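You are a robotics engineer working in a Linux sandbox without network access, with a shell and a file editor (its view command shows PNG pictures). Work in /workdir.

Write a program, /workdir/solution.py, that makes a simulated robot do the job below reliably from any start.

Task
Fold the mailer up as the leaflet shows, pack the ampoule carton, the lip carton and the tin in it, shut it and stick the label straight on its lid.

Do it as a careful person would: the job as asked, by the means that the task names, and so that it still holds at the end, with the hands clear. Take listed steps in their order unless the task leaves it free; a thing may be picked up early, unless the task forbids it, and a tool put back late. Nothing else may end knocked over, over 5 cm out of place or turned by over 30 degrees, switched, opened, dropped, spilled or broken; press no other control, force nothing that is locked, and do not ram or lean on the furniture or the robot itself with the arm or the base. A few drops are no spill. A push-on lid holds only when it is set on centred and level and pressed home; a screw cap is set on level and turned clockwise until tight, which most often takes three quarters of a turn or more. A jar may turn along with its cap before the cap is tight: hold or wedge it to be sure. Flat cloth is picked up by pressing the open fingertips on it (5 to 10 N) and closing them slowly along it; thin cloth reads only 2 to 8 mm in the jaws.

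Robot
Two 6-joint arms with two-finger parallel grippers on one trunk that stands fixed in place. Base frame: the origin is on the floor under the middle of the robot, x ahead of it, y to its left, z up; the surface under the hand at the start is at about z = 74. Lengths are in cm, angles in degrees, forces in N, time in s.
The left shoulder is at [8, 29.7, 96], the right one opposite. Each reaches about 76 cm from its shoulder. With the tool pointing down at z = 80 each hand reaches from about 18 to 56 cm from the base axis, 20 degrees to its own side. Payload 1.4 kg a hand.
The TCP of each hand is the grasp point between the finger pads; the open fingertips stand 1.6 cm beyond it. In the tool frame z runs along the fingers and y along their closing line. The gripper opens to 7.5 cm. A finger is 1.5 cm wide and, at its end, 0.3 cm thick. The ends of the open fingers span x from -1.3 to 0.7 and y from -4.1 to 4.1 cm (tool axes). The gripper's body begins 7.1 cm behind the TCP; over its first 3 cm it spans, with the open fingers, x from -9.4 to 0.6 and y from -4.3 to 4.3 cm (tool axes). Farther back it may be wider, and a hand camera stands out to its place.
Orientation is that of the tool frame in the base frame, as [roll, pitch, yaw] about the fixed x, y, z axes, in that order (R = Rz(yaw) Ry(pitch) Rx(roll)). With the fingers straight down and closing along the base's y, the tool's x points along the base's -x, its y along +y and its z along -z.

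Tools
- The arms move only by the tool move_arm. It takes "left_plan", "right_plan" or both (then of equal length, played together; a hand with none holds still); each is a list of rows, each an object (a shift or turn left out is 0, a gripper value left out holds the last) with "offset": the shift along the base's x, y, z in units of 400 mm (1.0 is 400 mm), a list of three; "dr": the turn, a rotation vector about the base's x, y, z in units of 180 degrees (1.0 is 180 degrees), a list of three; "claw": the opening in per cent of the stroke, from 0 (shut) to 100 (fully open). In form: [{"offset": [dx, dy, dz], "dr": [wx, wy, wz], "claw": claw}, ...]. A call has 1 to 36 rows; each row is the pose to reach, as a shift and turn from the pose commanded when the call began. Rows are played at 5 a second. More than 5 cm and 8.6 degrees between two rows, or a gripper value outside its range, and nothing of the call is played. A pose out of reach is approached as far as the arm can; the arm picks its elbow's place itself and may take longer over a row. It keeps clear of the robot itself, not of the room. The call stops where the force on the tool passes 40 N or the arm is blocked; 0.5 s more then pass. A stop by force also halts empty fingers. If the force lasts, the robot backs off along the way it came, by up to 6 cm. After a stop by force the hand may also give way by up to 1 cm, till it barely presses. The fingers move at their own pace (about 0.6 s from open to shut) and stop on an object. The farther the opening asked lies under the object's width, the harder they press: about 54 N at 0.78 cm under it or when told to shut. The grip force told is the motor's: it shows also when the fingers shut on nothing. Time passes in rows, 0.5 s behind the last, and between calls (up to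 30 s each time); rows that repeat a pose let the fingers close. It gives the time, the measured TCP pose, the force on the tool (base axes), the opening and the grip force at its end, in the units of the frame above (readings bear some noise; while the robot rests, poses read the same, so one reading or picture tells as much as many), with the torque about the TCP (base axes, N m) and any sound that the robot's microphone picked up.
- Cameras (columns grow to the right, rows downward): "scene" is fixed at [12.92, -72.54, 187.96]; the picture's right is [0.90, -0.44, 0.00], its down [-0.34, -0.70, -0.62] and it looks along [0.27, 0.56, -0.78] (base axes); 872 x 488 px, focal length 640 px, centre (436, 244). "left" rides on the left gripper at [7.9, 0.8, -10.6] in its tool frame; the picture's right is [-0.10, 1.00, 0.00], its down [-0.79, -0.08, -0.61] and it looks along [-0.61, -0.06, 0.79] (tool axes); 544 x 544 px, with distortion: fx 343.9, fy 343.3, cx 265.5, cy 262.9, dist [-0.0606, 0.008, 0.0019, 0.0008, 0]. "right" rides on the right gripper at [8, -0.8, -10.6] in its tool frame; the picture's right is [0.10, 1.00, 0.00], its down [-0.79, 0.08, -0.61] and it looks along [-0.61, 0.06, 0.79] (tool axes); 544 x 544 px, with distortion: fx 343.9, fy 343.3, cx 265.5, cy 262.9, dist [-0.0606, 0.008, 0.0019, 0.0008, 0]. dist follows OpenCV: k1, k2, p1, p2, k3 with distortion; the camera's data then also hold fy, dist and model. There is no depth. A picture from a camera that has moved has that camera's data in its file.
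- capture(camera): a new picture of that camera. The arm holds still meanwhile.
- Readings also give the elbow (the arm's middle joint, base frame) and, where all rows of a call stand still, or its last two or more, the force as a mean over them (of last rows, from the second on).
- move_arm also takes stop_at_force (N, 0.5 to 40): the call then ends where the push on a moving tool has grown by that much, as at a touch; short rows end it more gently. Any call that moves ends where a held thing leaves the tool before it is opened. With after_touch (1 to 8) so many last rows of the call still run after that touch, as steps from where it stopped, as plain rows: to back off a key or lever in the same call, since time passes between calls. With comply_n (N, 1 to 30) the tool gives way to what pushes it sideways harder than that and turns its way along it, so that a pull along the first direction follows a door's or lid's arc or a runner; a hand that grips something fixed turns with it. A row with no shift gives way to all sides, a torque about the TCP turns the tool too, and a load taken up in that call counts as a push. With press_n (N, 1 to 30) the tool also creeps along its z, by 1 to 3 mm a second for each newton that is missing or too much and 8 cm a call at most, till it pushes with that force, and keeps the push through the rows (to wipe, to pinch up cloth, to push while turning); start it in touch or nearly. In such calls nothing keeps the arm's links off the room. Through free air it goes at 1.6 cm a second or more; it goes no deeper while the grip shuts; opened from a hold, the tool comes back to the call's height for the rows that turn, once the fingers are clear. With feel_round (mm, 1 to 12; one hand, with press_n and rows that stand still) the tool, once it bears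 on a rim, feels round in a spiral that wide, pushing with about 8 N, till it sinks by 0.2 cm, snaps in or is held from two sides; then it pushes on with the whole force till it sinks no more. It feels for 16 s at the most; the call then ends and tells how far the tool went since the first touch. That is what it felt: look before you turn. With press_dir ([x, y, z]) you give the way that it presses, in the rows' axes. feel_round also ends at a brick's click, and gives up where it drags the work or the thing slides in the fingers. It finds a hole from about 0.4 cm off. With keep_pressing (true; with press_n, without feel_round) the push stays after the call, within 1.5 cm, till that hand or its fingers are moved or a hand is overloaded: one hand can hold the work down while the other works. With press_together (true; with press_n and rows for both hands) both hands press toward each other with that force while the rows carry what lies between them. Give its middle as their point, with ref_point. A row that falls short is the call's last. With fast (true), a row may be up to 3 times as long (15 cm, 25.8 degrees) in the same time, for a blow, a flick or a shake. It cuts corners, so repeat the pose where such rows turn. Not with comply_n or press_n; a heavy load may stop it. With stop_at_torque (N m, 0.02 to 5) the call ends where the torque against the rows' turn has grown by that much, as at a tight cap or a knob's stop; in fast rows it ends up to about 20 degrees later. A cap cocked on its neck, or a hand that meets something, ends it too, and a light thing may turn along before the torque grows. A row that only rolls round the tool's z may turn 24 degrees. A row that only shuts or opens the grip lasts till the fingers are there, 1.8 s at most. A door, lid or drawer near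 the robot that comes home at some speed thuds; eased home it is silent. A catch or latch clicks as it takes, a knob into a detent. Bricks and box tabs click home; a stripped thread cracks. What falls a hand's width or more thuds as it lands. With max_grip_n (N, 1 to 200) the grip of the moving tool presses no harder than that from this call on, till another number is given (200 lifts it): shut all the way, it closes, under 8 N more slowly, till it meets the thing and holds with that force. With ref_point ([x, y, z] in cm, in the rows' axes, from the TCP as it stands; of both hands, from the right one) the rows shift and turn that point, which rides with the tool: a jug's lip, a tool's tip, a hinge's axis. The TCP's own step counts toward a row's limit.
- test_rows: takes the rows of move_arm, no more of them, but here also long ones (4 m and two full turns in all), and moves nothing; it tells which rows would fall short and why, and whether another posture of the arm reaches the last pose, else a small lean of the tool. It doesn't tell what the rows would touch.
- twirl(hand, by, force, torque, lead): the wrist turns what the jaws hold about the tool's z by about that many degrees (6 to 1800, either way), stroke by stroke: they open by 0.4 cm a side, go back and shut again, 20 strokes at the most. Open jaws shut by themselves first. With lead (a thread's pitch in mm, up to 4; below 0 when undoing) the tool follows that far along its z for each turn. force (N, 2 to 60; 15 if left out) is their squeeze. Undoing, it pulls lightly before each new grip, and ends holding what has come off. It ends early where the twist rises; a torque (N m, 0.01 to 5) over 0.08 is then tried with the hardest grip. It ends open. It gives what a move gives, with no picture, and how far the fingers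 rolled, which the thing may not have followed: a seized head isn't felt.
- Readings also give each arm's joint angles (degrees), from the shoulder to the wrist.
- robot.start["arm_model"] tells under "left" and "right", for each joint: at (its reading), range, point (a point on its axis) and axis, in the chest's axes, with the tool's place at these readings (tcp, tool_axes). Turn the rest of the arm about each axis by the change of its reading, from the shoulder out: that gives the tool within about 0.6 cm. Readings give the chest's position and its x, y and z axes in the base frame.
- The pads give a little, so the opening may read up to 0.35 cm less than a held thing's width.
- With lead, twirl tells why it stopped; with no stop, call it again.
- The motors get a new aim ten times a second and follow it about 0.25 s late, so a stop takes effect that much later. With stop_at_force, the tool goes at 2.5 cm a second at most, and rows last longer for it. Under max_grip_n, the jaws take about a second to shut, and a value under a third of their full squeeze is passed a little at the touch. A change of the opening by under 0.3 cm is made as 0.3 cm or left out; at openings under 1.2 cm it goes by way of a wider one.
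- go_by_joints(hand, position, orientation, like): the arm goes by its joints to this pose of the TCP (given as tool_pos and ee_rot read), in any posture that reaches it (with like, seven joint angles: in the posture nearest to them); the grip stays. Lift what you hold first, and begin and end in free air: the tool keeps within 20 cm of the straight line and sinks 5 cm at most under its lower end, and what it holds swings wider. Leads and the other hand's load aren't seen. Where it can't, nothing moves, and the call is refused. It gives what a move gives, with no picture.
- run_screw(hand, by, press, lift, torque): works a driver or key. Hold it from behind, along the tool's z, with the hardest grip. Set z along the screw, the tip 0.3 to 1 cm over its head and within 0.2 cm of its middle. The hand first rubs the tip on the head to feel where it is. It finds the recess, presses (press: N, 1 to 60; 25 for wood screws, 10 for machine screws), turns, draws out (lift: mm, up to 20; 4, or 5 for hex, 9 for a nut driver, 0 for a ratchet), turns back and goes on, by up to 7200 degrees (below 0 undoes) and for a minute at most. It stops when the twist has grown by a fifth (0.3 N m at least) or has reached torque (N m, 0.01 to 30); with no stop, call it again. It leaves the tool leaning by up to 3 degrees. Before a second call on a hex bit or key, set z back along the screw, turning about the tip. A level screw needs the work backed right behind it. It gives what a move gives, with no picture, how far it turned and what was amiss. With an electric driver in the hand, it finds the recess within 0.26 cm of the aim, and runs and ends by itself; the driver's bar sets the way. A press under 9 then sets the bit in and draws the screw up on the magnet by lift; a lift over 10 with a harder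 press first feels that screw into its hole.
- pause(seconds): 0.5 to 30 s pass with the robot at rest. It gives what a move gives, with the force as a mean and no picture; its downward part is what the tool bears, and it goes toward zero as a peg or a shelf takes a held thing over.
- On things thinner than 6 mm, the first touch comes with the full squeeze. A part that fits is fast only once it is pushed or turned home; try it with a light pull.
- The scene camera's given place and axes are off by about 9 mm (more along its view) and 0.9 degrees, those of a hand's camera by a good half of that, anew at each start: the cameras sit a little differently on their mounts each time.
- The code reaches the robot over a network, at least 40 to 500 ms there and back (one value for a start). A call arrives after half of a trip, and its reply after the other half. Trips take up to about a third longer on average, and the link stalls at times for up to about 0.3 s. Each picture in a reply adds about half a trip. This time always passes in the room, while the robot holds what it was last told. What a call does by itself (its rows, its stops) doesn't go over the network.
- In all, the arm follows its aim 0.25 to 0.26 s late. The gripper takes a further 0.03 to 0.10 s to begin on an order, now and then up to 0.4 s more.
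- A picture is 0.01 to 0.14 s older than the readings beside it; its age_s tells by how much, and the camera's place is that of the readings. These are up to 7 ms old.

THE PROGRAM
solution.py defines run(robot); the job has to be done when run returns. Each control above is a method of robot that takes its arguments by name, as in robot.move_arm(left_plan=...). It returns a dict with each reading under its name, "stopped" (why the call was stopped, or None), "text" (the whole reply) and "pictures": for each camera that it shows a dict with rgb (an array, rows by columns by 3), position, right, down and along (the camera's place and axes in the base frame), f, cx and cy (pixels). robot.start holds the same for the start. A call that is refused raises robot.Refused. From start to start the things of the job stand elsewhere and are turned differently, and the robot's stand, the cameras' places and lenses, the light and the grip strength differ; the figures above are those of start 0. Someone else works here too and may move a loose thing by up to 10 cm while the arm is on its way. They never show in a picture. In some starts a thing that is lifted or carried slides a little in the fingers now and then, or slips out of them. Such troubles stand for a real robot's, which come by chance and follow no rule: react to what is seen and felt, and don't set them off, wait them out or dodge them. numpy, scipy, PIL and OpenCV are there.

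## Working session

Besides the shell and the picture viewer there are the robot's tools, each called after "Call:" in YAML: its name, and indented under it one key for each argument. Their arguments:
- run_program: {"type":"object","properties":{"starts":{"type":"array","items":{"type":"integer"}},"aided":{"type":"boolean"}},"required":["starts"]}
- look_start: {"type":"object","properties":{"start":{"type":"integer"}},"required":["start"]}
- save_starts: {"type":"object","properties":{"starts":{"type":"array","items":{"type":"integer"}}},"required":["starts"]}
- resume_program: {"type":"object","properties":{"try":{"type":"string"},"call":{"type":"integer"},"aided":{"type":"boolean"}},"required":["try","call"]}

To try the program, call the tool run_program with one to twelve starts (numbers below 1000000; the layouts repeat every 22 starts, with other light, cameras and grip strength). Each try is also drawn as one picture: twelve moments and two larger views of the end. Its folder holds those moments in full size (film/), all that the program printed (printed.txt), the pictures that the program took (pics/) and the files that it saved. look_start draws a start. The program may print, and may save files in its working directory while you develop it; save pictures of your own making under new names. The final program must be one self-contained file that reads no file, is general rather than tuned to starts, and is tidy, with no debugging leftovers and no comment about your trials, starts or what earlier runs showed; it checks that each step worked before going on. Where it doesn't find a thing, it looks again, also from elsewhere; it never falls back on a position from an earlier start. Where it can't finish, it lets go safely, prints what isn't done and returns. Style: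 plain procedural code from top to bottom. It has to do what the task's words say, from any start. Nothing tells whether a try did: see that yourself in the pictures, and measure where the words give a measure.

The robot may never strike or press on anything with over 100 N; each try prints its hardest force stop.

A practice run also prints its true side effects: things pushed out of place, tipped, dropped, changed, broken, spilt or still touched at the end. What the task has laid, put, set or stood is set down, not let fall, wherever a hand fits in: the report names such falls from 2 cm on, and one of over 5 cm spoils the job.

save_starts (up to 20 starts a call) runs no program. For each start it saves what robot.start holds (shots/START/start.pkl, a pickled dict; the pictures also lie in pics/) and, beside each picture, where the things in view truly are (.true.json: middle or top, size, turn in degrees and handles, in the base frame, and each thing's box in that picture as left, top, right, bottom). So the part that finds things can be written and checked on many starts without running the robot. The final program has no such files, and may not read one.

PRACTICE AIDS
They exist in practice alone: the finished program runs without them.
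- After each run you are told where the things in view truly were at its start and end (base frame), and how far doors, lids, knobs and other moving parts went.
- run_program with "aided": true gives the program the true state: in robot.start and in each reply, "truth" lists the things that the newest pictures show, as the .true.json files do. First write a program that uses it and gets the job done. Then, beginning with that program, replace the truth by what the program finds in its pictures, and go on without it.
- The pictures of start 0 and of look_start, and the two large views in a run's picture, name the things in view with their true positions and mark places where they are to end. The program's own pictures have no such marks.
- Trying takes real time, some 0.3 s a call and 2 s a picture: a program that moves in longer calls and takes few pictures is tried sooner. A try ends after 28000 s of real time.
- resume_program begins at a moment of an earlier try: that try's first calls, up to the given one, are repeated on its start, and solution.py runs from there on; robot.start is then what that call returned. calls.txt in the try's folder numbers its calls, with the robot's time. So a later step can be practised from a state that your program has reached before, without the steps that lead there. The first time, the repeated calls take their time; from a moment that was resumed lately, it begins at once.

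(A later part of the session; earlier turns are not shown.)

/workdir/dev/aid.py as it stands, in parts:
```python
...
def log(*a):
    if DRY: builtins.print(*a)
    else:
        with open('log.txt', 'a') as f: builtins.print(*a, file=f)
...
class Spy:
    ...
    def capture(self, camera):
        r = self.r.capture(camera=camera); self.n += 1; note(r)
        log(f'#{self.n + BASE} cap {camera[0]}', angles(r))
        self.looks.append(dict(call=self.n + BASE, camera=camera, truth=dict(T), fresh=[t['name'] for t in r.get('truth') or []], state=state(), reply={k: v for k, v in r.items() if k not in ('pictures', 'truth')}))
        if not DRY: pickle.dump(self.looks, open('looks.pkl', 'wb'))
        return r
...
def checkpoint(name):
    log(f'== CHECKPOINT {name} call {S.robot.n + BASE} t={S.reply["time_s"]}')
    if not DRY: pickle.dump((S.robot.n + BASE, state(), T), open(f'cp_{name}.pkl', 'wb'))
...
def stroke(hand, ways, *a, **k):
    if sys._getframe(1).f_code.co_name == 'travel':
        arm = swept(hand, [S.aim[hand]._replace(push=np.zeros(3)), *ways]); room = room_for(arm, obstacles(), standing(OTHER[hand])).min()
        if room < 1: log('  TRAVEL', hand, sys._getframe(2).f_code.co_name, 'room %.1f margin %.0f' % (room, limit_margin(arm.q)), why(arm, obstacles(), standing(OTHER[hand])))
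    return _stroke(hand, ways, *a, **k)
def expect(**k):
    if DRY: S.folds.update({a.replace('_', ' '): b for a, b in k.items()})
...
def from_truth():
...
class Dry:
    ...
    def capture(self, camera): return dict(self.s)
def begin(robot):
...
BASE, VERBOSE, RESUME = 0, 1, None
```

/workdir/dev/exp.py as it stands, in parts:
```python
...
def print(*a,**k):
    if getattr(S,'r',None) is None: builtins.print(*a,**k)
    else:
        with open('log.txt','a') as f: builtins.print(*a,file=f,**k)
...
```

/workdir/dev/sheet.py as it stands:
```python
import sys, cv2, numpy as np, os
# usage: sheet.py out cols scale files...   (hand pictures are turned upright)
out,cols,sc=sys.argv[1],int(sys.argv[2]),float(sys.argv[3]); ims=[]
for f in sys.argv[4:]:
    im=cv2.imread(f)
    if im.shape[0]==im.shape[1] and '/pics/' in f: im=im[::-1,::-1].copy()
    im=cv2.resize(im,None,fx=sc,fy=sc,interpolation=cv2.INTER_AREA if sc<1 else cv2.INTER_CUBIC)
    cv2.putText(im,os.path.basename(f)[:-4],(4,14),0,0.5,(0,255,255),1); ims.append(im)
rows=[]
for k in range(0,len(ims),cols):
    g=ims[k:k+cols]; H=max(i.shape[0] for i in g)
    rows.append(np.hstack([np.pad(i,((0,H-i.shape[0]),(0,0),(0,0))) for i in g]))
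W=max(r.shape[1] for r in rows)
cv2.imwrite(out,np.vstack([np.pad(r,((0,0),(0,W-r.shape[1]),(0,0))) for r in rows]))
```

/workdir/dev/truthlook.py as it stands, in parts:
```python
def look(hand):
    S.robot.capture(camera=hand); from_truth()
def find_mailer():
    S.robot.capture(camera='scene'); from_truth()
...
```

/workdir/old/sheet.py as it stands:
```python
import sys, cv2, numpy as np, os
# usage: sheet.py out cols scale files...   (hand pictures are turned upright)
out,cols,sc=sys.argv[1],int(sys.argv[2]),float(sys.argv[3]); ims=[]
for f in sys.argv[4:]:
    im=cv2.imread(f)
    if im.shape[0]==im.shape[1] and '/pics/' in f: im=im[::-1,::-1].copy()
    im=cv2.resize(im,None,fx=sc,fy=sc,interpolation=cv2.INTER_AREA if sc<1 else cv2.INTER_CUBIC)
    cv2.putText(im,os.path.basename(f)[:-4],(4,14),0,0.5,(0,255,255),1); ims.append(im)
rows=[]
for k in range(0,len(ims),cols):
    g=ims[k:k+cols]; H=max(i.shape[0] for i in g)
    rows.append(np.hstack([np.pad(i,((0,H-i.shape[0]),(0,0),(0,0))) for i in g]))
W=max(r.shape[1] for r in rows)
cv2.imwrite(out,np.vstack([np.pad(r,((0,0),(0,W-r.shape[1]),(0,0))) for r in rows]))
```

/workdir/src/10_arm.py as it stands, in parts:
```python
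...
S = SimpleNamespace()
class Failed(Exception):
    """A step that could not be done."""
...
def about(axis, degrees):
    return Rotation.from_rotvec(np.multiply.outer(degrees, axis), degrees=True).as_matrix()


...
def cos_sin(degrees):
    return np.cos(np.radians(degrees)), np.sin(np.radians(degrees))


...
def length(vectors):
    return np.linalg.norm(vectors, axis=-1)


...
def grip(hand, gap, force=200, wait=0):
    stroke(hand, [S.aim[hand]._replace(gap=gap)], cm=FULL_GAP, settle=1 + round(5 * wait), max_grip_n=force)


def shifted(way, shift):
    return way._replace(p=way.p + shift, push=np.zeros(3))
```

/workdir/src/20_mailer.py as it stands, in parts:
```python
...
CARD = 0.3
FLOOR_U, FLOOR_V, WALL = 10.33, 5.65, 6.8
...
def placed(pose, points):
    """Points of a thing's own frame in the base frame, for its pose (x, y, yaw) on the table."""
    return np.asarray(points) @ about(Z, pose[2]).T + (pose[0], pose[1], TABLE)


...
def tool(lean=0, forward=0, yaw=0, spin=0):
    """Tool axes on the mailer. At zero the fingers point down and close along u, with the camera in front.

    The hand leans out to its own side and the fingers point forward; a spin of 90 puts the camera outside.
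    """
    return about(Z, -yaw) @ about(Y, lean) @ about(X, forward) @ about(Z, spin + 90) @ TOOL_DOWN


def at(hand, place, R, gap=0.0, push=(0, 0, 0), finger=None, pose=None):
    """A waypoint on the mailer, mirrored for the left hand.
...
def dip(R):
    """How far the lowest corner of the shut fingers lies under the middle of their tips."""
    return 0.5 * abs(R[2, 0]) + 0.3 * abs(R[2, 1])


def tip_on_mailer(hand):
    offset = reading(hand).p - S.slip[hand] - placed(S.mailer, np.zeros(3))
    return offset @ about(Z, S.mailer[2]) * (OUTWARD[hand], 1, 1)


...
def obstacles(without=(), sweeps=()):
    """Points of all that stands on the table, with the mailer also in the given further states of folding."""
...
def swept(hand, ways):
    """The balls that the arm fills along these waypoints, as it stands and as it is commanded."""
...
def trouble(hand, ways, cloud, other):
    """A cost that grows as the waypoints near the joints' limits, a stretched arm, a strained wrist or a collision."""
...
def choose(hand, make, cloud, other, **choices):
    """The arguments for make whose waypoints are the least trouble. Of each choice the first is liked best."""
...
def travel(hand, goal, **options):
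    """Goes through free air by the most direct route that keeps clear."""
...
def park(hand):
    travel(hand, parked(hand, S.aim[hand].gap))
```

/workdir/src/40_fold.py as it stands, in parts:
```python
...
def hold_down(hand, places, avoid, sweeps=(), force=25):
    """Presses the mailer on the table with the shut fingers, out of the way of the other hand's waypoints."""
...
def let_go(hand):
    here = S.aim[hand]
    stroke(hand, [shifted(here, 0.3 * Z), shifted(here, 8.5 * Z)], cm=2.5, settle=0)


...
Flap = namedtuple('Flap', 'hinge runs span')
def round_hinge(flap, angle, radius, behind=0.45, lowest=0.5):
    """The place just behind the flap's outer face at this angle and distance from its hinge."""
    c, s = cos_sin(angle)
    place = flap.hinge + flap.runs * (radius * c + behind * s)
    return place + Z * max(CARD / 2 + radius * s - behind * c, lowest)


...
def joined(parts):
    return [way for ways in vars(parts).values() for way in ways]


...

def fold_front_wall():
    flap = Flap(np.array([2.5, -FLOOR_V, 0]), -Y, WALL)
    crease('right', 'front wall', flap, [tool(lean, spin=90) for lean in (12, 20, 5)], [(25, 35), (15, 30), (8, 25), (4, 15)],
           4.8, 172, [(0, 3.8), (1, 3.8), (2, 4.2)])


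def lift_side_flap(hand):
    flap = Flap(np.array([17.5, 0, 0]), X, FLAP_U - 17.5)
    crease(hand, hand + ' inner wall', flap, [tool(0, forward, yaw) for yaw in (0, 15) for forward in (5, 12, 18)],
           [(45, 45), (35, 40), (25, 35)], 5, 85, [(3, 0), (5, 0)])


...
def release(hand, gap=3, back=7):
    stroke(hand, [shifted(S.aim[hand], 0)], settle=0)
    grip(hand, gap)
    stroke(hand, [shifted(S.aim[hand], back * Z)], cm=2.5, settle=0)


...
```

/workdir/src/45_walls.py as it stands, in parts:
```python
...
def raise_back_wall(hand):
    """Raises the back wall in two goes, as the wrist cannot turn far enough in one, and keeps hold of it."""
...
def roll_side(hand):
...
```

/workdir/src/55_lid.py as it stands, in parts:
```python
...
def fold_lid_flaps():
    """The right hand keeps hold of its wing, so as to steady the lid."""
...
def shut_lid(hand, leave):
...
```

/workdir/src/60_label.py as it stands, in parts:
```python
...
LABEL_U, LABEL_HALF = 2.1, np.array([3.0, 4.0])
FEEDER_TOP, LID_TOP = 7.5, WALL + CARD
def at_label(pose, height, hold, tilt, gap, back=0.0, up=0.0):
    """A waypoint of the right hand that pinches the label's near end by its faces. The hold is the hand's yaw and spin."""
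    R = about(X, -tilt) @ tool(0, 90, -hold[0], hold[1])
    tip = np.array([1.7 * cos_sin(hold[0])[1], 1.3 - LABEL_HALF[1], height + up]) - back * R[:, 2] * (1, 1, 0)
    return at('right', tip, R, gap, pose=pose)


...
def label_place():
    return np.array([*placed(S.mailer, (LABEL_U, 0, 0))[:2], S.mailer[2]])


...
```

Call:
resume_program:
  try: "runs/059_start1"
  call: 401
  aided: true

```text
start 1: the program ran to its end; ended at 653 s after 13 calls; force stops 0; side effects: gift label is still touched; picture: runs/060_start1/film.png
truly, at the start (base frame, cm): mailer middle [40.7, -3.7, 74.1], turned -99.0 degrees; ampoule carton middle [54.5, 28.5, 75.2], turned -88.0 degrees; mailer inside top [41.1, -3.8, 74.3], turned -99.0 degrees; lip carton middle [36.5, 28.5, 75.2], turned -88.0 degrees; tin middle [43.8, 28.5, 75.2], turned -90.0 degrees; label middle [47.0, -42.6, 81.5], turned -90.0 degrees; label feeder middle [51.3, -42.6, 77.7], turned -90.0 degrees; mailer right inner wall middle [37.5, -24.7, 74.1], turned to 0.0 degrees (shut 90.0, open 0.0); mailer right wall top middle [38.1, -21.0, 74.1], turned to 0.0 degrees (shut 90.0, open 0.0); goods tray middle [47.0, 28.5, 74.6], turned -90.0 degrees; mailer right outer wall middle [38.7, -17.3, 74.1], turned to -0.0 degrees (shut 90.0, open 0.0); mailer right front ear middle [30.0, -14.8, 74.1], turned to -0.0 degrees (shut 90.0, open 0.0); mailer right back ear middle [47.6, -17.4, 74.1], turned to 0.0 degrees (shut 90.0, open 0.0); mailer left inner wall middle [43.9, 17.2, 74.1], turned to 0.0 degrees (shut 90.0, open 0.0); mailer left front ear middle [33.8, 10.0, 74.1], turned to -0.0 degrees (shut 90.0, open 0.0); mailer left wall top middle [43.4, 13.6, 74.1], turned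 to 0.0 degrees (shut 90.0, open 0.0)
truly, at the end (base frame, cm): mailer middle [36.4, -6.6, 74.1], turned -93.0 degrees; label middle [35.4, -9.3, 87.2], turned -93.0 degrees; mailer lid middle [36.4, -6.6, 80.7], turned to 91.4 degrees (shut 90.0, open 0.0); mailer right wall top middle [35.9, -16.6, 81.0], turned to 81.7 degrees (shut 90.0, open 0.0); mailer front wall middle [30.7, -6.3, 77.5], turned to 89.3 degrees (shut 90.0, open 0.0); mailer tuck flap middle [31.0, -6.3, 77.4], turned to 88.3 degrees (shut 90.0, open 0.0); mailer right lid wing middle [36.2, -15.2, 78.3], turned to 103.2 degrees (shut 90.0, open 0.0); mailer right front ear middle [32.8, -16.4, 77.4], turned to 89.5 degrees (shut 90.0, open 0.0); mailer right inner wall middle [36.0, -16.2, 77.7], turned to 97.6 degrees (shut 90.0, open 0.0); mailer right outer wall middle [35.9, -16.9, 77.6], turned to 89.7 degrees (shut 90.0, open 0.0); mailer back wall middle [42.0, -6.8, 77.6], turned to 91.1 degrees (shut 90.0, open 0.0); mailer left wall top middle [36.9, 3.5, 81.0], turned to 81.0 degrees (shut 90.0, open 0.0); mailer left lid wing middle [37.0, 2.6, 78.2], turned to 89.9 degrees (shut 90.0, open 0.0); mailer left inner wall middle [36.9, 3.1, 77.7], turned to 98.3 degrees (shut 90.0, open 0.0); mailer left front ear middle [33.7, 3.6, 77.4], turned to 89.6 degrees (shut 90.0, open 0.0); mailer left outer wall middle [36.9, 3.8, 77.6], turned to 89.7 degrees (shut 90.0, open 0.0)
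truly, parts that move: mailer right inner wall turns from 90 (shut) to 0 (open) degrees: 0 at the start, 0 to 97.9 on the way, 97.6 at the end; mailer right wall top turns from 90 (shut) to 0 (open) degrees: 0 at the start, 0 to 81.7 on the way, 81.7 at the end; mailer right outer wall turns from 90 (shut) to 0 (open) degrees: -0 at the start, -0 to 89.7 on the way, 89.7 at the end; mailer right front ear turns from 90 (shut) to 0 (open) degrees: -0 at the start, -0 to 89.5 on the way, 89.5 at the end; mailer right back ear turns from 90 (shut) to 0 (open) degrees: 0 at the start, 0 to 0 on the way, 0 at the end; mailer left inner wall turns from 90 (shut) to 0 (open) degrees: 0 at the start, 0 to 98.4 on the way, 98.3 at the end; mailer left front ear turns from 90 (shut) to 0 (open) degrees: -0 at the start, -0 to 89.6 on the way, 89.6 at the end; mailer left wall top turns from 90 (shut) to 0 (open) degrees: 0 at the start, 0 to 81 on the way, 81 at the end
```

```bash
cd /workdir && dev/lg; d=$(ls -d runs/* | tail -1); ls $d/pics/*.png; python3 dev/sheet.py v/a.png 3 0.8 $(ls $d/pics/*right.png $d/pics/*left.png)
```

```text
runs/060_start1
#403 cap r label:[47.0, -42.6, 81.5] y-90.0 t0 [81.4, 81.6] [6.0, 8.0, 0.0]
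#404 run r tip 35.6 9.9 7.8 err 0.1 0.2 -0.2 F -0 -2 2 g4.08 | label:[47.0, -42.6, 81.5] y-90.0 t0 [81.4, 81.6] [6.0, 8.0, 0.0]
#405 cap r label:[47.0, -42.6, 81.5] y-90.0 t0 [81.4, 81.6] [6.0, 8.0, 0.0]
#406 run r tip 35.7 10.3 8.7 err 0.2 0.6 0.5 F 1 -0 0 g0.02 | label:[47.1, -42.6, 82.3] y-91.0 t1 [81.5, 83.0] [6.0, 8.0, 0.0]
#407 cap r label:[47.1, -42.6, 82.3] y-91.0 t1 [81.5, 83.0] [6.0, 8.0, 0.0]
#408 run r tip 35.5 10.0 12.8 err -0.0 0.3 0.3 F 1 1 -5 g0.02 | label:[46.3, -42.4, 84.8] y-91.0 t36 [82.4, 87.1] [6.0, 8.0, 0.0]
#409 cap r label:[46.3, -42.4, 84.8] y-91.0 t36 [82.4, 87.1] [6.0, 8.0, 0.0] m[36.4, -6.6, 74.1]
#410 cap s label:[46.3, -42.4, 84.8] y-91.0 t36 [82.4, 87.1] [6.0, 8.0, 0.0] m[36.4, -6.6, 74.1]
#412 cap r label:[35.4, -9.3, 87.2] y-93.0 t45 [84.3, 90.0] [6.0, 8.0, 0.0] m[36.4, -6.6, 74.1]
#413 cap l label:[35.4, -9.3, 87.2] y-93.0 t45 [84.3, 90.0] [6.0, 8.0, 0.0] m[36.4, -6.6, 74.1]
#414 cap s label:[35.4, -9.3, 87.2] y-93.0 t45 [84.3, 90.0] [6.0, 8.0, 0.0] m[36.4, -6.6, 74.1]
== CHECKPOINT label call 414 t=652.7
runs/060_start1/pics/466_scene.png
runs/060_start1/pics/468_right.png
runs/060_start1/pics/470_right.png
runs/060_start1/pics/472_right.png
runs/060_start1/pics/474_right.png
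runs/060_start1/pics/475_scene.png
runs/060_start1/pics/477_right.png
runs/060_start1/pics/478_left.png
runs/060_start1/pics/479_scene.png
```

View /workdir/v/a.png

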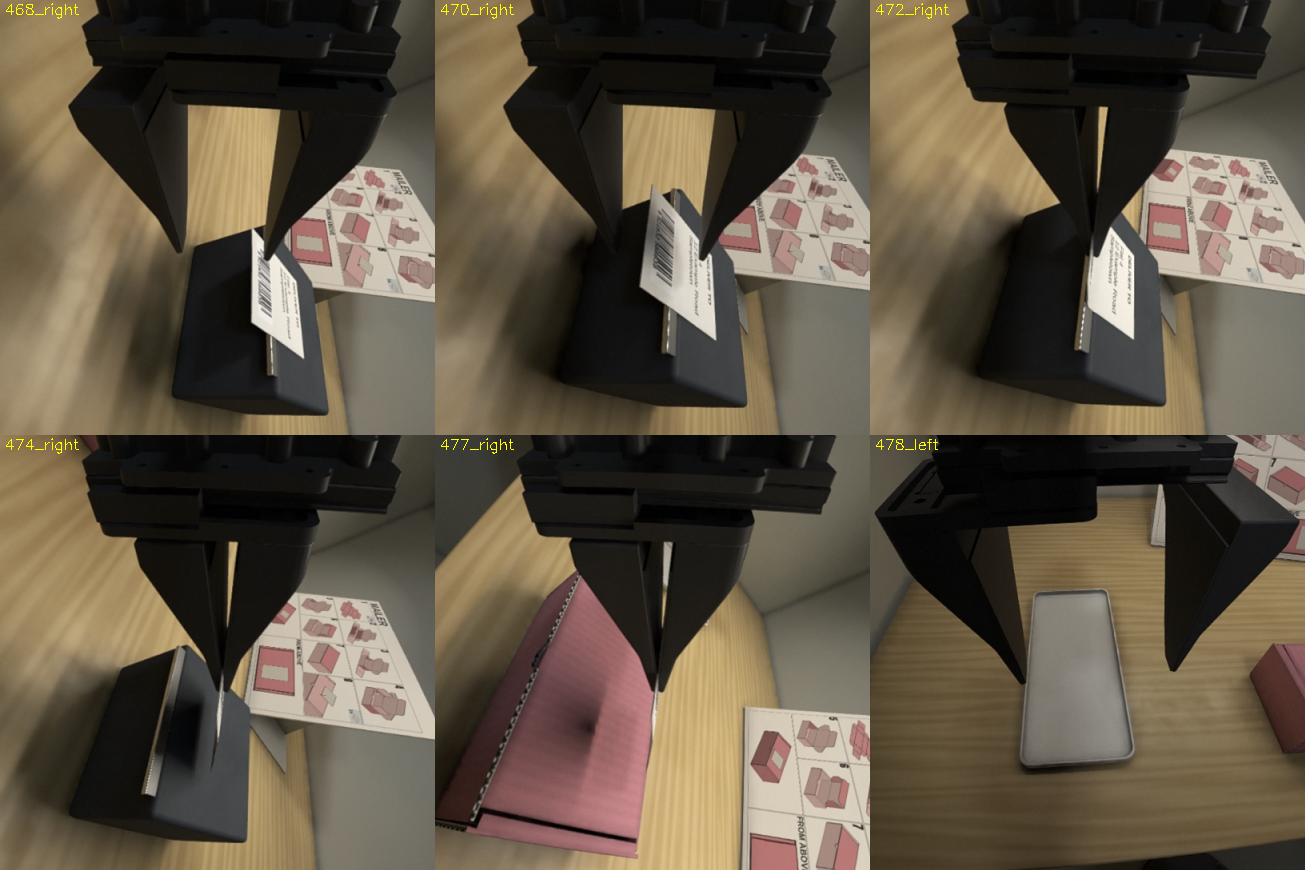

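```bash
cd /workdir && cat > dev/t11.py <<'E'
def angles(r):
    d = {t['name']: t for t in r.get('truth') or []}
    return ' '.join(f"{n}:{d[n]['centre']} y{d[n]['yaw']} t{d[n]['tilt']} {d[n]['foot_top_z']}" + str({k: v for k, v in d[n].items() if k not in ('name', 'centre', 'yaw', 'tilt', 'foot_top_z', 'size', 'box')}) for n in ('label',) if n in d) + (' m%s' % d['mailer']['centre'] if 'mailer' in d else '')
def run(robot):
    begin(robot)
    hold = (0, 90)
    def way(angle, gap=0.0, back=0.0, up=0.0):
        c, s = cos_sin(angle)
        return at_label(label_place(), LID_TOP, hold, 40, gap, (back - 6.7 * (1 - c)) / cos_sin(40)[0], 6.7 * s + up)
    def press(u, v, z, F=0, gap=0):
        R = tool(25, 0, 0, spin=90)
        return at('left', (-LABEL_U + u, v, LID_TOP + dip(R) + z), R, gap, (0, 0, -F))
    travel('left', press(4, 2.5, 6))
    stroke('right', [way(45, up=1.5)]); S.robot.capture(camera='left')
    for a in (45, 35, 25, 15, 7):
        stroke('right', [way(a)], cm=0.6)
        if a in (35, 7): S.robot.capture(camera='left'); S.robot.capture(camera='right')
    stroke('left', [press(0, 2.5, 3), press(0, 2.5, 0.5), press(0, 2.5, 0, 5)]); S.robot.capture(camera='left')
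    grip('right', 1.0); S.robot.capture(camera='right')
    stroke('right', [way(7, 1.0, 1)], cm=0.6); S.robot.capture(camera='right')
    stroke('right', [way(7, 1.0, 3)], cm=0.6); S.robot.capture(camera='right')
    stroke('right', [way(7, 1.0, 3, 5)]);
    stroke('left', [press(0, 2.5, 0), press(4, 2.5, 6)]); S.robot.capture(camera='left')
    checkpoint('laid')
E
dev/mk dev/t11.py -r runs/060_start1/cp_label.pkl -d 1
```

```text
--- start 1
dry ok 25.0 s 23 calls 10 looks
```

Call:
resume_program:
  try: "runs/060_start1"
  call: 414
  aided: true

```text
start 1: the program ran to its end; ended at 679 s after 23 calls; force stops 0; side effects: none; picture: runs/061_start1/film.png
truly, at the start (base frame, cm): mailer middle [40.7, -3.7, 74.1], turned -99.0 degrees; ampoule carton middle [54.5, 28.5, 75.2], turned -88.0 degrees; mailer inside top [41.1, -3.8, 74.3], turned -99.0 degrees; lip carton middle [36.5, 28.5, 75.2], turned -88.0 degrees; tin middle [43.8, 28.5, 75.2], turned -90.0 degrees; label middle [47.0, -42.6, 81.5], turned -90.0 degrees; label feeder middle [51.3, -42.6, 77.7], turned -90.0 degrees; mailer right inner wall middle [37.5, -24.7, 74.1], turned to 0.0 degrees (shut 90.0, open 0.0); mailer right wall top middle [38.1, -21.0, 74.1], turned to 0.0 degrees (shut 90.0, open 0.0); goods tray middle [47.0, 28.5, 74.6], turned -90.0 degrees; mailer right outer wall middle [38.7, -17.3, 74.1], turned to -0.0 degrees (shut 90.0, open 0.0); mailer right front ear middle [30.0, -14.8, 74.1], turned to -0.0 degrees (shut 90.0, open 0.0); mailer right back ear middle [47.6, -17.4, 74.1], turned to 0.0 degrees (shut 90.0, open 0.0); mailer left inner wall middle [43.9, 17.2, 74.1], turned to 0.0 degrees (shut 90.0, open 0.0); mailer left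 front ear middle [33.8, 10.0, 74.1], turned to -0.0 degrees (shut 90.0, open 0.0); mailer left wall top middle [43.4, 13.6, 74.1], turned to 0.0 degrees (shut 90.0, open 0.0)
truly, at the end (base frame, cm): mailer middle [36.3, -6.5, 74.1], turned -93.0 degrees; label middle [35.9, -9.6, 80.9], turned -94.0 degrees; mailer lid middle [36.4, -6.5, 80.7], turned to 91.3 degrees (shut 90.0, open 0.0); mailer left wall top middle [36.9, 3.5, 81.0], turned to 81.0 degrees (shut 90.0, open 0.0); mailer front wall middle [30.7, -6.2, 77.5], turned to 89.3 degrees (shut 90.0, open 0.0); mailer tuck flap middle [31.0, -6.2, 77.4], turned to 88.3 degrees (shut 90.0, open 0.0); mailer back wall middle [41.9, -6.8, 77.6], turned to 91.1 degrees (shut 90.0, open 0.0); mailer left lid wing middle [37.0, 2.7, 78.2], turned to 89.9 degrees (shut 90.0, open 0.0); mailer right wall top middle [35.8, -16.5, 81.0], turned to 81.7 degrees (shut 90.0, open 0.0); mailer left inner wall middle [36.8, 3.1, 77.7], turned to 98.3 degrees (shut 90.0, open 0.0); mailer right lid wing middle [36.0, -15.1, 78.3], turned to 103.1 degrees (shut 90.0, open 0.0); mailer right front ear middle [32.6, -16.4, 77.4], turned to 89.5 degrees (shut 90.0, open 0.0); mailer left outer wall middle [36.9, 3.8, 77.6], turned to 89.7 degrees (shut 90.0, open 0.0); mailer right inner wall middle [35.8, -16.2, 77.7], turned to 97.6 degrees (shut 90.0, open 0.0); mailer right outer wall middle [35.8, -16.9, 77.6], turned to 89.6 degrees (shut 90.0, open 0.0); goods tray middle [47.0, 28.4, 74.6], turned -90.0 degrees
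truly, parts that move: mailer right inner wall turns from 90 (shut) to 0 (open) degrees: 0 at the start, 0 to 97.6 on the way, 97.6 at the end; mailer right wall top turns from 90 (shut) to 0 (open) degrees: 0 at the start, 0 to 81.7 on the way, 81.7 at the end; mailer right outer wall turns from 90 (shut) to 0 (open) degrees: -0 at the start, -0 to 89.7 on the way, 89.6 at the end; mailer right front ear turns from 90 (shut) to 0 (open) degrees: -0 at the start, -0 to 89.5 on the way, 89.5 at the end; mailer right back ear turns from 90 (shut) to 0 (open) degrees: 0 at the start, 0 to 0 on the way, 0 at the end; mailer left inner wall turns from 90 (shut) to 0 (open) degrees: 0 at the start, 0 to 98.3 on the way, 98.3 at the end; mailer left front ear turns from 90 (shut) to 0 (open) degrees: -0 at the start, -0 to 89.6 on the way, 89.6 at the end; mailer left wall top turns from 90 (shut) to 0 (open) degrees: 0 at the start, 0 to 81 on the way, 81 at the end
```

```bash
cd /workdir && dev/lg; d=$(ls -d runs/* | tail -1); python3 dev/sheet.py v/a.png 4 0.7 $(ls $d/pics/*.png | grep -v scene)
```

```text
runs/061_start1
#416 run r tip 2.4 -0.8 13.1 err 0.3 -0.0 -0.2 F -0 -1 2 g0.02 | label:[37.2, -9.6, 85.2] y-94.0 t45 [82.3, 88.1]{}
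#417 cap l label:[37.2, -9.6, 85.2] y-94.0 t45 [82.3, 88.1]{}
#418 run r tip 2.4 -0.8 11.6 err 0.3 -0.0 -0.2 F -1 -1 2 g0.02 | label:[37.3, -9.6, 83.8] y-94.0 t43 [81.0, 86.6]{}
#419 run r tip 2.1 -1.7 10.6 err 0.0 -0.3 -0.4 F -0 1 2 g0.02 | label:[36.9, -9.4, 83.3] y-94.0 t33 [81.0, 85.6]{}
#420 cap l label:[36.9, -9.4, 83.3] y-94.0 t33 [81.0, 85.6]{}
#421 cap r label:[36.9, -9.4, 83.3] y-94.0 t33 [81.0, 85.6]{} m[36.4, -6.6, 74.1]
#422 run r tip 2.2 -2.2 9.6 err 0.1 -0.1 -0.3 F 1 -0 4 g0.02 | label:[36.6, -9.5, 82.8] y-94.0 t24 [81.0, 84.6]{} m[36.4, -6.6, 74.1]
#423 run r tip 2.3 -2.6 8.5 err 0.2 -0.2 -0.3 F 0 2 1 g0.02 | label:[36.3, -9.6, 82.2] y-94.0 t14 [80.9, 83.5]{} m[36.4, -6.6, 74.1]
#424 run r tip 2.3 -2.8 7.8 err 0.2 -0.1 -0.1 F 0 1 3 g0.02 | label:[36.3, -9.6, 81.9] y-94.0 t2 [80.9, 82.9]{} m[36.4, -6.5, 74.1]
#425 cap l label:[36.3, -9.6, 81.9] y-94.0 t2 [80.9, 82.9]{} m[36.4, -6.5, 74.1]
#426 cap r label:[36.3, -9.6, 81.9] y-94.0 t2 [80.9, 82.9]{} m[36.4, -6.5, 74.1]
#427 run l tip -1.9 2.4 7.4 err 0.2 -0.1 0.1 F 2 -2 8 g0.0 | label:[36.2, -9.6, 81.9] y-94.0 t2 [80.9, 82.8]{} m[36.4, -6.5, 74.1]
#428 cap l label:[36.2, -9.6, 81.9] y-94.0 t2 [80.9, 82.8]{} m[36.4, -6.5, 74.1]
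#429 run r tip 2.3 -2.5 8.1 err 0.2 0.1 0.2 F -0 1 2 g1.04 | label:[36.2, -9.6, 81.8] y-94.0 t1 [80.9, 82.7]{} m[36.3, -6.5, 74.1]
#430 cap r label:[36.2, -9.6, 81.8] y-94.0 t1 [80.9, 82.7]{} m[36.3, -6.5, 74.1]
#431 run r tip 2.3 -3.7 8.0 err 0.2 -0.0 0.1 F -2 2 -3 g1.04 | label:[36.0, -9.6, 81.4] y-94.0 t1 [80.9, 82.0]{} m[36.3, -6.5, 74.1]
#432 cap r label:[36.0, -9.6, 81.4] y-94.0 t1 [80.9, 82.0]{} m[36.3, -6.5, 74.1]
#433 run r tip 2.1 -5.8 8.0 err 0.0 -0.2 0.1 F -3 2 -2 g1.04 | label:[35.9, -9.6, 81.0] y-94.0 t1 [80.7, 81.2]{} m[36.3, -6.5, 74.1]
#434 cap r label:[35.9, -9.6, 81.0] y-94.0 t1 [80.7, 81.2]{} m[36.3, -6.5, 74.1]
#435 run r tip 1.9 -5.7 12.9 err -0.2 -0.1 -0.0 F 1 0 -3 g1.04 | label:[35.9, -9.6, 81.0] y-94.0 t1 [80.7, 81.2]{} m[36.3, -6.5, 74.1]
#436 run l tip 2.2 2.4 12.9 err 0.3 -0.1 -0.4 F -2 2 -1 g0.0 | label:[35.9, -9.6, 80.9] y-94.0 t2 [80.7, 81.1]{} m[36.3, -6.5, 74.1]
#437 cap l label:[35.9, -9.6, 80.9] y-94.0 t2 [80.7, 81.1]{} m[36.3, -6.5, 74.1]
== CHECKPOINT laid call 437 t=678.4
```

View /workdir/v/a.png

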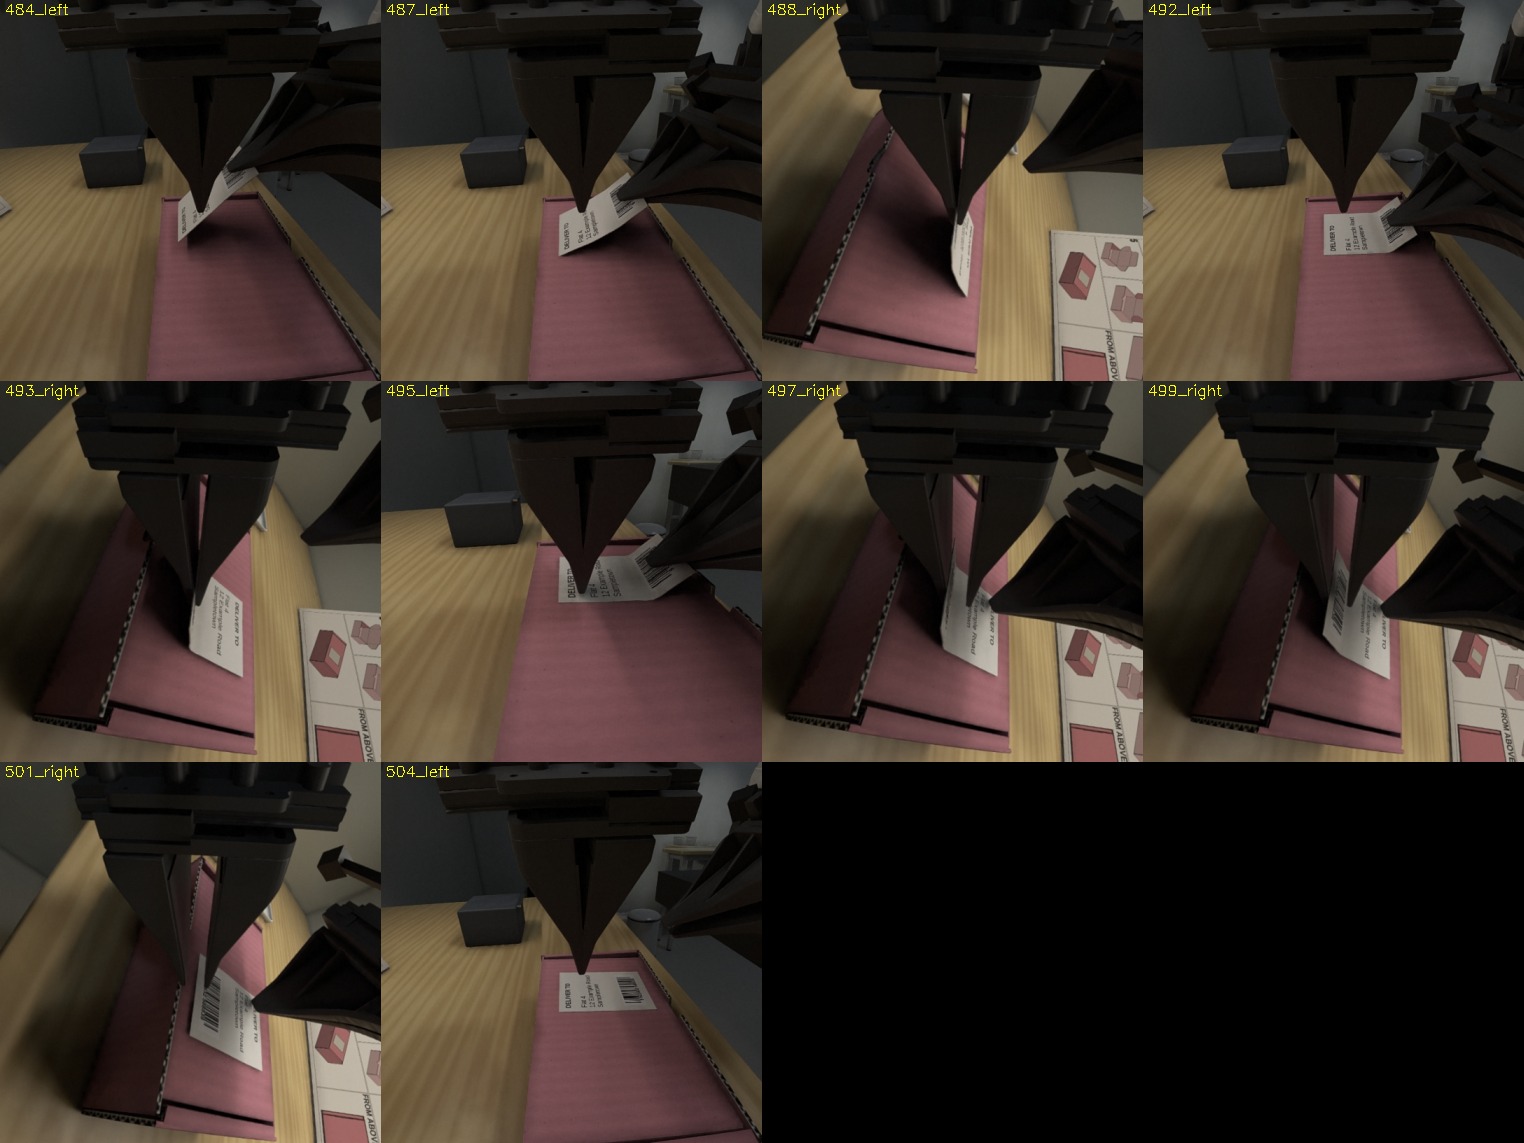

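```bash
cd /workdir
cat > src/60_label.py <<'E'


# ---------------------------------------------------------------- the label

LABEL_U, LABEL_HALF, LABEL_PINCH = 2.1, np.array([3.0, 4.0]), 1.3
FEEDER_TOP, LID_TOP = 7.5, WALL + CARD


def at_label(pose, height, hold, tilt, gap, ahead=0.0, back=0.0):
    """A waypoint of the right hand that pinches the label's near end by its faces. The hold is the hand's yaw and spin."""
    R = about(X, -tilt) @ tool(0, 90, -hold[0], hold[1])
    level = R[:, 2] * (1, 1, 0)
    tip = np.array([1.7 * cos_sin(hold[0])[1], LABEL_PINCH - LABEL_HALF[1] + ahead, height]) - back * level / length(level)
    return at('right', tip, R, gap, pose=pose)


def label_taking_ways(hold, tilt):
    return [at_label(S.places['label'], FEEDER_TOP + up, hold, tilt, gap, back=back)
            for gap, back, up in ((4, 4, 0.5), (4, 0, 0.3), (0, 0, 0.3), (0, 0, 6))]


def label_laying_ways(pose, hold, tilt):
    """The label's far edge meets the lid first, and the fingers come down in an arc about it."""
    def way(angle, gap=0.0, back=0.0, up=0.0):
        c, s = np.multiply(cos_sin(angle), 2 * LABEL_HALF[1] - LABEL_PINCH)
        return at_label(pose, LID_TOP + s + up, hold, tilt, gap, 2 * LABEL_HALF[1] - LABEL_PINCH - c, back)
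    return SimpleNamespace(over=[way(tilt + 5, up=4), way(tilt + 5, up=1.3)], down=[way(angle) for angle in np.linspace(tilt + 5, 7, 6)],
                           leave=[way(7, 1), way(7, 1, 3), way(7, 1, 3, 6)])


def label_place():
    return np.array([*placed(S.mailer, (LABEL_U, 0, 0))[:2], S.mailer[2]])


def plan_label():
    """The hold, and the hand's tilt for taking and for laying, that are the least trouble."""
    at_feeder, at_box = obstacles(without=['label', 'feeder']), obstacles(without=['lid', 'label'])
    options = []
    for hold in product((0, 20, -20, 40, -40), (90, -90)):
        take = min((trouble('right', label_taking_ways(hold, tilt), at_feeder, None) + 0.15 * max(tilt, 22), tilt) for tilt in (15, 22, 30, 40))
        lay = min((trouble('right', joined(label_laying_ways(label_place(), hold, tilt)), at_box, None) + 0.08 * tilt, tilt) for tilt in (30, 40, 50))
        options.append((take[0] + lay[0] + 0.03 * abs(hold[0]), hold, take[1], lay[1]))
    log('label', min(options))
    return min(options)[1:]


def on_label(u, v, R, up=0.0, force=0.0):
    return at('left', (-u, v, LID_TOP + dip(R) + up), R, 0, (0, 0, -force), pose=label_place())


def stick_label():
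    hold, take, lay = plan_label()
    park('left')
    travel('right', label_taking_ways(hold, take)[0])
    look('right')
    ways = label_taking_ways(hold, take)
    stroke('right', ways[:2])
    stroke('right', ways[2:3], settle=3)
    stroke('right', ways[3:], carrying=True)
    del S.places['label']
    ways = label_laying_ways(label_place(), hold, lay)
    travel('right', ways.over[0], carrying=True)
    stroke('right', ways.over[1:], carrying=True)

    def make(lean, yaw):
        R = tool(lean, 0, yaw, 90)
        return [on_label(-5, 2.5, R, 7), on_label(0, 2.5, R, 2.5), on_label(0, 2.5, R, 0.5), on_label(0, 2.5, R, 0, 6)]
    chosen = choose('left', make, obstacles(without=['lid']), swept('right', ways.down + ways.leave), lean=(25, 35, 45, 55), yaw=(0, -15, -30))
    travel('left', make(**chosen)[0])
    look('left')
    stroke('right', label_laying_ways(label_place(), hold, lay).down, cm=0.6)
    stroke('left', make(**chosen)[1:])
    stroke('right', label_laying_ways(label_place(), hold, lay).leave, cm=0.6)
    park('right')
    R = tool(chosen['lean'], 0, chosen['yaw'], 90)
    dabs = ((0.8, 0), (0.1, 0), (0, 7), (0, 7), (0.1, 0), (0.8, 0))
    spots = product((0, -2, 2), np.linspace(3.3, -3.3, 6))
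    stroke('left', [on_label(0, 2.5, R, 0.8)] + [on_label(u, v, R, *dab) for u, v in spots for dab in dabs])
    let_go('left')
    look('left')
E
python3 - <<'E'
import re
p='/workdir/src/40_fold.py'; s=open(p).read()
old=s[s.index("def fold_front_wall():"):s.index("def lift_side_flap")]
new='''def front_wall_pry_ways(floor=0.0, edge=0.0):
    """The pad of one open finger meets the wall's edge. Rocked on its corner, the finger becomes a ramp under that edge."""
    def way(radius, z, inward=0.0, down=0.0, lean=-3, yaw=12, forward=11, gap=6):
        R = about(Z, -yaw) @ about(X, forward) @ tool(lean, spin=90)
        place = (5 + 0.55 * (1 - cos_sin(lean)[0]), -FLOOR_V - radius, z + 0.5 * abs(R[2, 0]))
        return at('right', place, R, gap, inward * Y - down * Z, finger=-Y)
    lift = []
    for angle in range(12, 73, 12):
        c, s = cos_sin(angle)
        lift.append(way(edge + WALL * c - 0.1, floor - 0.9 + WALL * s, 7.5 * (1 - angle / 250), -min(angle / 10, 2),
                        38 - angle / 3, -15 + angle / 5, 11 + min(angle / 3, 8), 6 - angle / 20))
    return SimpleNamespace(
        over=[way(8.3, 9), way(8.3, 3)], touch=[way(8.3, 0.1), way(8.3, 0, 0, 6)],
        push=[way(8.3, floor, 2, 4), way(6.9, floor, 9, 4), way(6.9, floor, 7.5, 4)],
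        rock=[way(WALL + edge, floor, 7.5, 3, lean, yaw) for lean, yaw in ((18, 12), (38, 12), (38, -15))], lift=lift,
        leave=[way(4.6, 7.5, 0, 0, 15, 0, 10, 2.4), way(7.1, 9, 0, 0, 15, 0, 10, 0)])


def front_wall_fold_ways():
    """The shut fingers carry the raised wall over until it nearly lies on the floor, so that it springs back to upright."""
    def way(angle, radius=5.6, force=0.0):
        c, s = cos_sin(angle)
        place = round_hinge(Flap(np.array([6.5, -FLOOR_V, 0]), -Y, WALL), angle, radius)
        return at('right', place, tool(15, 10, spin=90), push=force * (s * Y + c * Z))
    return SimpleNamespace(enter=[way(20, 8.5), way(15, 6.5), way(40, 6, 2)],
                           carry=[way(angle, force=angle / 20) for angle in (60, 80, 100, 120, 140, 160, 175)] + [way(175, force=15)],
                           leave=[way(175, force=6), way(150, force=4), way(120, force=2), way(95), way(80), way(70, 8)])


def pry_front_wall():
    stroke('right', front_wall_pry_ways().over, cm=3)
    look('right')
    stroke('right', front_wall_pry_ways().over[1:] + front_wall_pry_ways().touch, cm=0.8)
    floor = tip_on_mailer('right')[2] - 3 * cos_sin(11)[1]
    stroke('right', front_wall_pry_ways(floor).push, cm=0.6)
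    edge = np.clip(3 - tip_on_mailer('right')[1] - FLOOR_V - WALL, -0.8, 0.8)
    log('floor', floor, 'edge', edge)
    ways = front_wall_pry_ways(floor, edge)
    for way in ways.rock + ways.lift:
        stroke('right', [way], settle=0)
    stroke('right', ways.leave)
    look('right')


def fold_front_wall():
    hold_down('left', [(-1, 3.8), (0, 3.8), (1, 3.8)], joined(front_wall_pry_ways()) + joined(front_wall_fold_ways()), [{'front wall': 90}], 18)
    stroke('left', [S.aim['left']._replace(push=S.aim['left'].push - 4 * X)])
    for _ in range(4):
        pry_front_wall()
        expect(front_wall=33)
        if S.folds['front wall'] > 15:
            break
    else:
        raise Failed('the front wall did not come up')
    ways = front_wall_fold_ways()
    stroke('right', ways.enter)
    for way in ways.carry:
        stroke('right', [way])
    stroke('right', ways.leave)
    expect(front_wall=88, left_front_ear=-39, right_front_ear=-39)
    look('right')
    let_go('left')


'''
s=s.replace(old,new)
open(p,'w').write(s)
p='/workdir/src/45_walls.py'; s=open(p).read()
s+='''

def roll_sides():
    """The right hand holds the back wall up by its ear until the left side wall holds it."""
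    raise_back_wall('right')
    stroke('right', [S.aim['right']._replace(push=-9 * Z)])
    roll_side('left')
    stroke('right', [shifted(S.aim['right'], 0)])
    grip('right', 3)
    here = S.aim['right']
    stroke('right', [shifted(here, 3 * Z - 4 * here.R[:, 2]), shifted(here, 8 * Z - 6 * here.R[:, 2])], cm=2)
    roll_side('right')
    release('left')
    release('right')
'''
open(p,'w').write(s)
E
cat > dev/all.py <<'E'
def stage(name, f, *a, **k):
    if name in S.done: return
    f(*a); expect(**k); S.done.append(name); checkpoint(name)
    if name == LAST: raise Failed('last stage')
def run(robot):
    begin(robot); from_truth()
    if not RESUME: S.done = []
    try:
        stage('straight', lay_straight, max(S.edge + 14.5, 38))
        stage('front', fold_front_wall)
        stage('rfe', fold_front_ear, 'right', right_front_ear=92)
        stage('lfe', fold_front_ear, 'left', left_front_ear=92)
        stage('near', lay_straight, max(S.edge + 4.5, 38))
        for h in ('right', 'left'):
            stage(h + 'flap', lift_side_flap, h, **{h + ' inner wall': 15, h + ' wall top': 15, h + ' outer wall': 8})
            stage(h + 'ear', fold_back_ear, h, **{h + ' back ear': 96})
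        stage('box', roll_sides)
        stage('packed', pack_goods)
        stage('shut', lambda: shut_lid('left', fold_lid_flaps()))
        stage('label', stick_label)
        park('left'); find_mailer()
    except Failed as e:
        log('FAILED', e); print('FAILED', e)
LAST = None
E
dev/mk dev/all.py -d 1 2 6 10
```

```text
--- start 1
floor 0.025687198659902877 edge 0.21947117708675368
  choose roll_side l {'forward': 28} cost 4.6 margin 23 q3 113 strain 0 room 0.3 (0.0s) cloud 0.3 ball 45 row 3/21 at [-29.  -3.   2.] table 4.0 beam 5.2 arm 7.7
grasp 0.1
grasp 0.0
ampoule carton (np.float64(4.321394831283041), (35, 0), (0, 0), (10, 6))
  TRAVEL left pack room 0.9 margin 57 cloud 0.9 ball 50 row 13/24 at [-15.   7.  15.] table 13.6 beam 14.6 arm 2.2
lip carton (2.6000000000000005, (35, 0), (0, 0), (0, 12))
tin (np.float64(3.0928463552679846), (35, 0), (0, 0), (0, 12))
  choose wing_ways r {'lean': 60, 's': 4.6} cost 5.8 margin 5 q3 72 strain 2 room 0.6 (0.0s) cloud 0.6 ball 42 row 16/23 at [ 9.  7. 18.] table 8.5 beam 21.7
label (np.float64(11.949015896777162), (0, 90), 30, 50)
dry ok 639.8 s 367 calls 56 looks
--- start 2
floor 0.025687198659902877 edge 0.21947117708675368
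  choose crease r {'R': 2, 'leans': (25, 35)} cost 4.4 margin 43 q3 125 strain 0 room 0.4 (0.1s) cloud 0.4 ball 23 row 2/13 at [34.  2.  8.] table 6.6 beam 6.1
  choose crease l {'R': 0, 'leans': (25, 35)} cost 4.2 margin 54 q3 118 strain 0 room 0.5 (0.1s) cloud 0.5 ball 44 row 2/13 at [-28.   1.   2.] table 6.8 beam 8.6
  choose roll_side l {'forward': 28} cost 20.4 margin 21 q3 117 strain 0 room -0.2 (0.0s) cloud -0.2 ball 44 row 3/21 at [-28.  -1.   2.] table 4.0 beam 3.9 arm 7.4
grasp 0.1
  choose roll_side r {'forward': 28} cost 55.1 margin 22 q3 129 strain 0 room -1.2 (0.0s) cloud -1.2 ball 22 row 4/21 at [35.  1.  8.] table 4.0 beam 3.9 arm 6.1
grasp 0.1
ampoule carton (np.float64(4.321394831283025), (35, 0), (0, 0), (10, 6))
lip carton (2.6000000000000005, (35, 0), (0, 0), (0, 12))
tin (np.float64(3.092846355267951), (35, 0), (0, 0), (0, 12))
  choose wing_ways r {'lean': 60, 's': 5.2} cost 3.9 margin 7 q3 78 strain 2 room 0.6 (0.0s) cloud 0.6 ball 49 row 15/23 at [ 9.  5. 19.] table 9.1 beam 20.6
label (np.float64(34.747090278578), (20, -90), 15, 50)
dry ok 624.6 s 361 calls 55 looks
--- start 6
FAILED the blank could not be laid straight
FAILED the blank could not be laid straight
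dry ok 83.2 s 54 calls 9 looks
--- start 10
floor 0.025687198659902877 edge 0.21947117708675368
  choose crease r {'R': 5, 'leans': (25, 35)} cost 16.1 margin 39 q3 133 strain 0 room -0.0 (0.1s) cloud -0.0 ball 49 row 2/13 at [29.  3.  8.] table 6.9 beam 6.6
FAILED the right hand finds no way to its work
FAILED the right hand finds no way to its work
dry ok 296.2 s 182 calls 31 looks
```

Call:
run_program:
  starts: [1]
  aided: true

```text
start 1: the program ran to its end; ended at 460 s after 287 calls; force stops 0; side effects: gift right side is still touched; gift right inner is still touched; gift left side is still touched; gift left inner is still touched; picture: runs/062_start1/film.png
truly, at the start (base frame, cm): mailer middle [40.7, -3.7, 74.1], turned -99.0 degrees; ampoule carton middle [54.5, 28.5, 75.2], turned -88.0 degrees; mailer inside top [41.1, -3.8, 74.3], turned -99.0 degrees; lip carton middle [36.5, 28.5, 75.2], turned -88.0 degrees; tin middle [43.8, 28.5, 75.2], turned -90.0 degrees; label middle [47.0, -42.6, 81.5], turned -90.0 degrees; label feeder middle [51.3, -42.6, 77.7], turned -90.0 degrees; mailer right inner wall middle [37.5, -24.7, 74.1], turned to 0.0 degrees (shut 90.0, open 0.0); mailer right wall top middle [38.1, -21.0, 74.1], turned to 0.0 degrees (shut 90.0, open 0.0); goods tray middle [47.0, 28.5, 74.6], turned -90.0 degrees; mailer right outer wall middle [38.7, -17.3, 74.1], turned to -0.0 degrees (shut 90.0, open 0.0); mailer right front ear middle [30.0, -14.8, 74.1], turned to -0.0 degrees (shut 90.0, open 0.0); mailer right back ear middle [47.6, -17.4, 74.1], turned to 0.0 degrees (shut 90.0, open 0.0); mailer left inner wall middle [43.9, 17.2, 74.1], turned to 0.0 degrees (shut 90.0, open 0.0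); mailer left front ear middle [33.8, 10.0, 74.1], turned to -0.0 degrees (shut 90.0, open 0.0); mailer left wall top middle [43.4, 13.6, 74.1], turned to 0.0 degrees (shut 90.0, open 0.0)
truly, at the end (base frame, cm): mailer middle [38.6, -7.3, 74.2], turned -89.0 degrees; ampoule carton middle [54.5, 28.5, 75.2], turned -88.0 degrees; mailer inside top [39.0, -7.3, 74.3], turned -89.0 degrees; lip carton middle [36.5, 28.5, 75.2], turned -88.0 degrees; tin middle [43.8, 28.5, 75.2], turned -90.0 degrees; label middle [42.7, -42.5, 78.3], turned -171.0 degrees; mailer left inner wall middle [38.4, 2.3, 77.8], turned to 102.1 degrees (shut 90.0, open 0.0); mailer left outer wall middle [38.4, 3.0, 77.6], turned to 90.3 degrees (shut 90.0, open 0.0); mailer right inner wall middle [38.7, -17.0, 78.0], turned to 119.2 degrees (shut 90.0, open 0.0); mailer right outer wall middle [38.7, -17.6, 77.6], turned to 90.3 degrees (shut 90.0, open 0.0); mailer right wall top middle [38.8, -17.3, 81.2], turned to 60.5 degrees (shut 90.0, open 0.0); mailer left back ear middle [41.8, 2.7, 77.6], turned to 89.8 degrees (shut 90.0, open 0.0); mailer right back ear middle [42.1, -17.3, 77.6], turned to 89.9 degrees (shut 90.0, open 0.0); mailer left wall top middle [38.5, 2.6, 81.1], turned to 78.3 degrees (shut 90.0, open 0.0); mailer right front ear middle [35.1, -17.4, 77.8], turned to 90.0 degrees (shut 90.0, open 0.0); mailer left front ear middle [30.2, 3.9, 77.1], turned to -56.5 degrees (shut 90.0, open 0.0)
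truly, parts that move: mailer right inner wall turns from 90 (shut) to 0 (open) degrees: 0 at the start, -0.1 to 123.7 on the way, 119.2 at the end; mailer right wall top turns from 90 (shut) to 0 (open) degrees: 0 at the start, -0.1 to 60.9 on the way, 60.5 at the end; mailer right outer wall turns from 90 (shut) to 0 (open) degrees: -0 at the start, -0 to 90.5 on the way, 90.3 at the end; mailer right front ear turns from 90 (shut) to 0 (open) degrees: -0 at the start, -77.5 to 172 on the way, 90 at the end; mailer right back ear turns from 90 (shut) to 0 (open) degrees: 0 at the start, 0 to 172 on the way, 89.9 at the end; mailer left inner wall turns from 90 (shut) to 0 (open) degrees: 0 at the start, 0 to 110.4 on the way, 102.1 at the end; mailer left front ear turns from 90 (shut) to 0 (open) degrees: -0 at the start, -77.5 to 0.1 on the way, -56.5 at the end; mailer left wall top turns from 90 (shut) to 0 (open) degrees: 0 at the start, -1.4 to 87.1 on the way, 78.3 at the end
FAILED the tabs of the right wall did not click home
```

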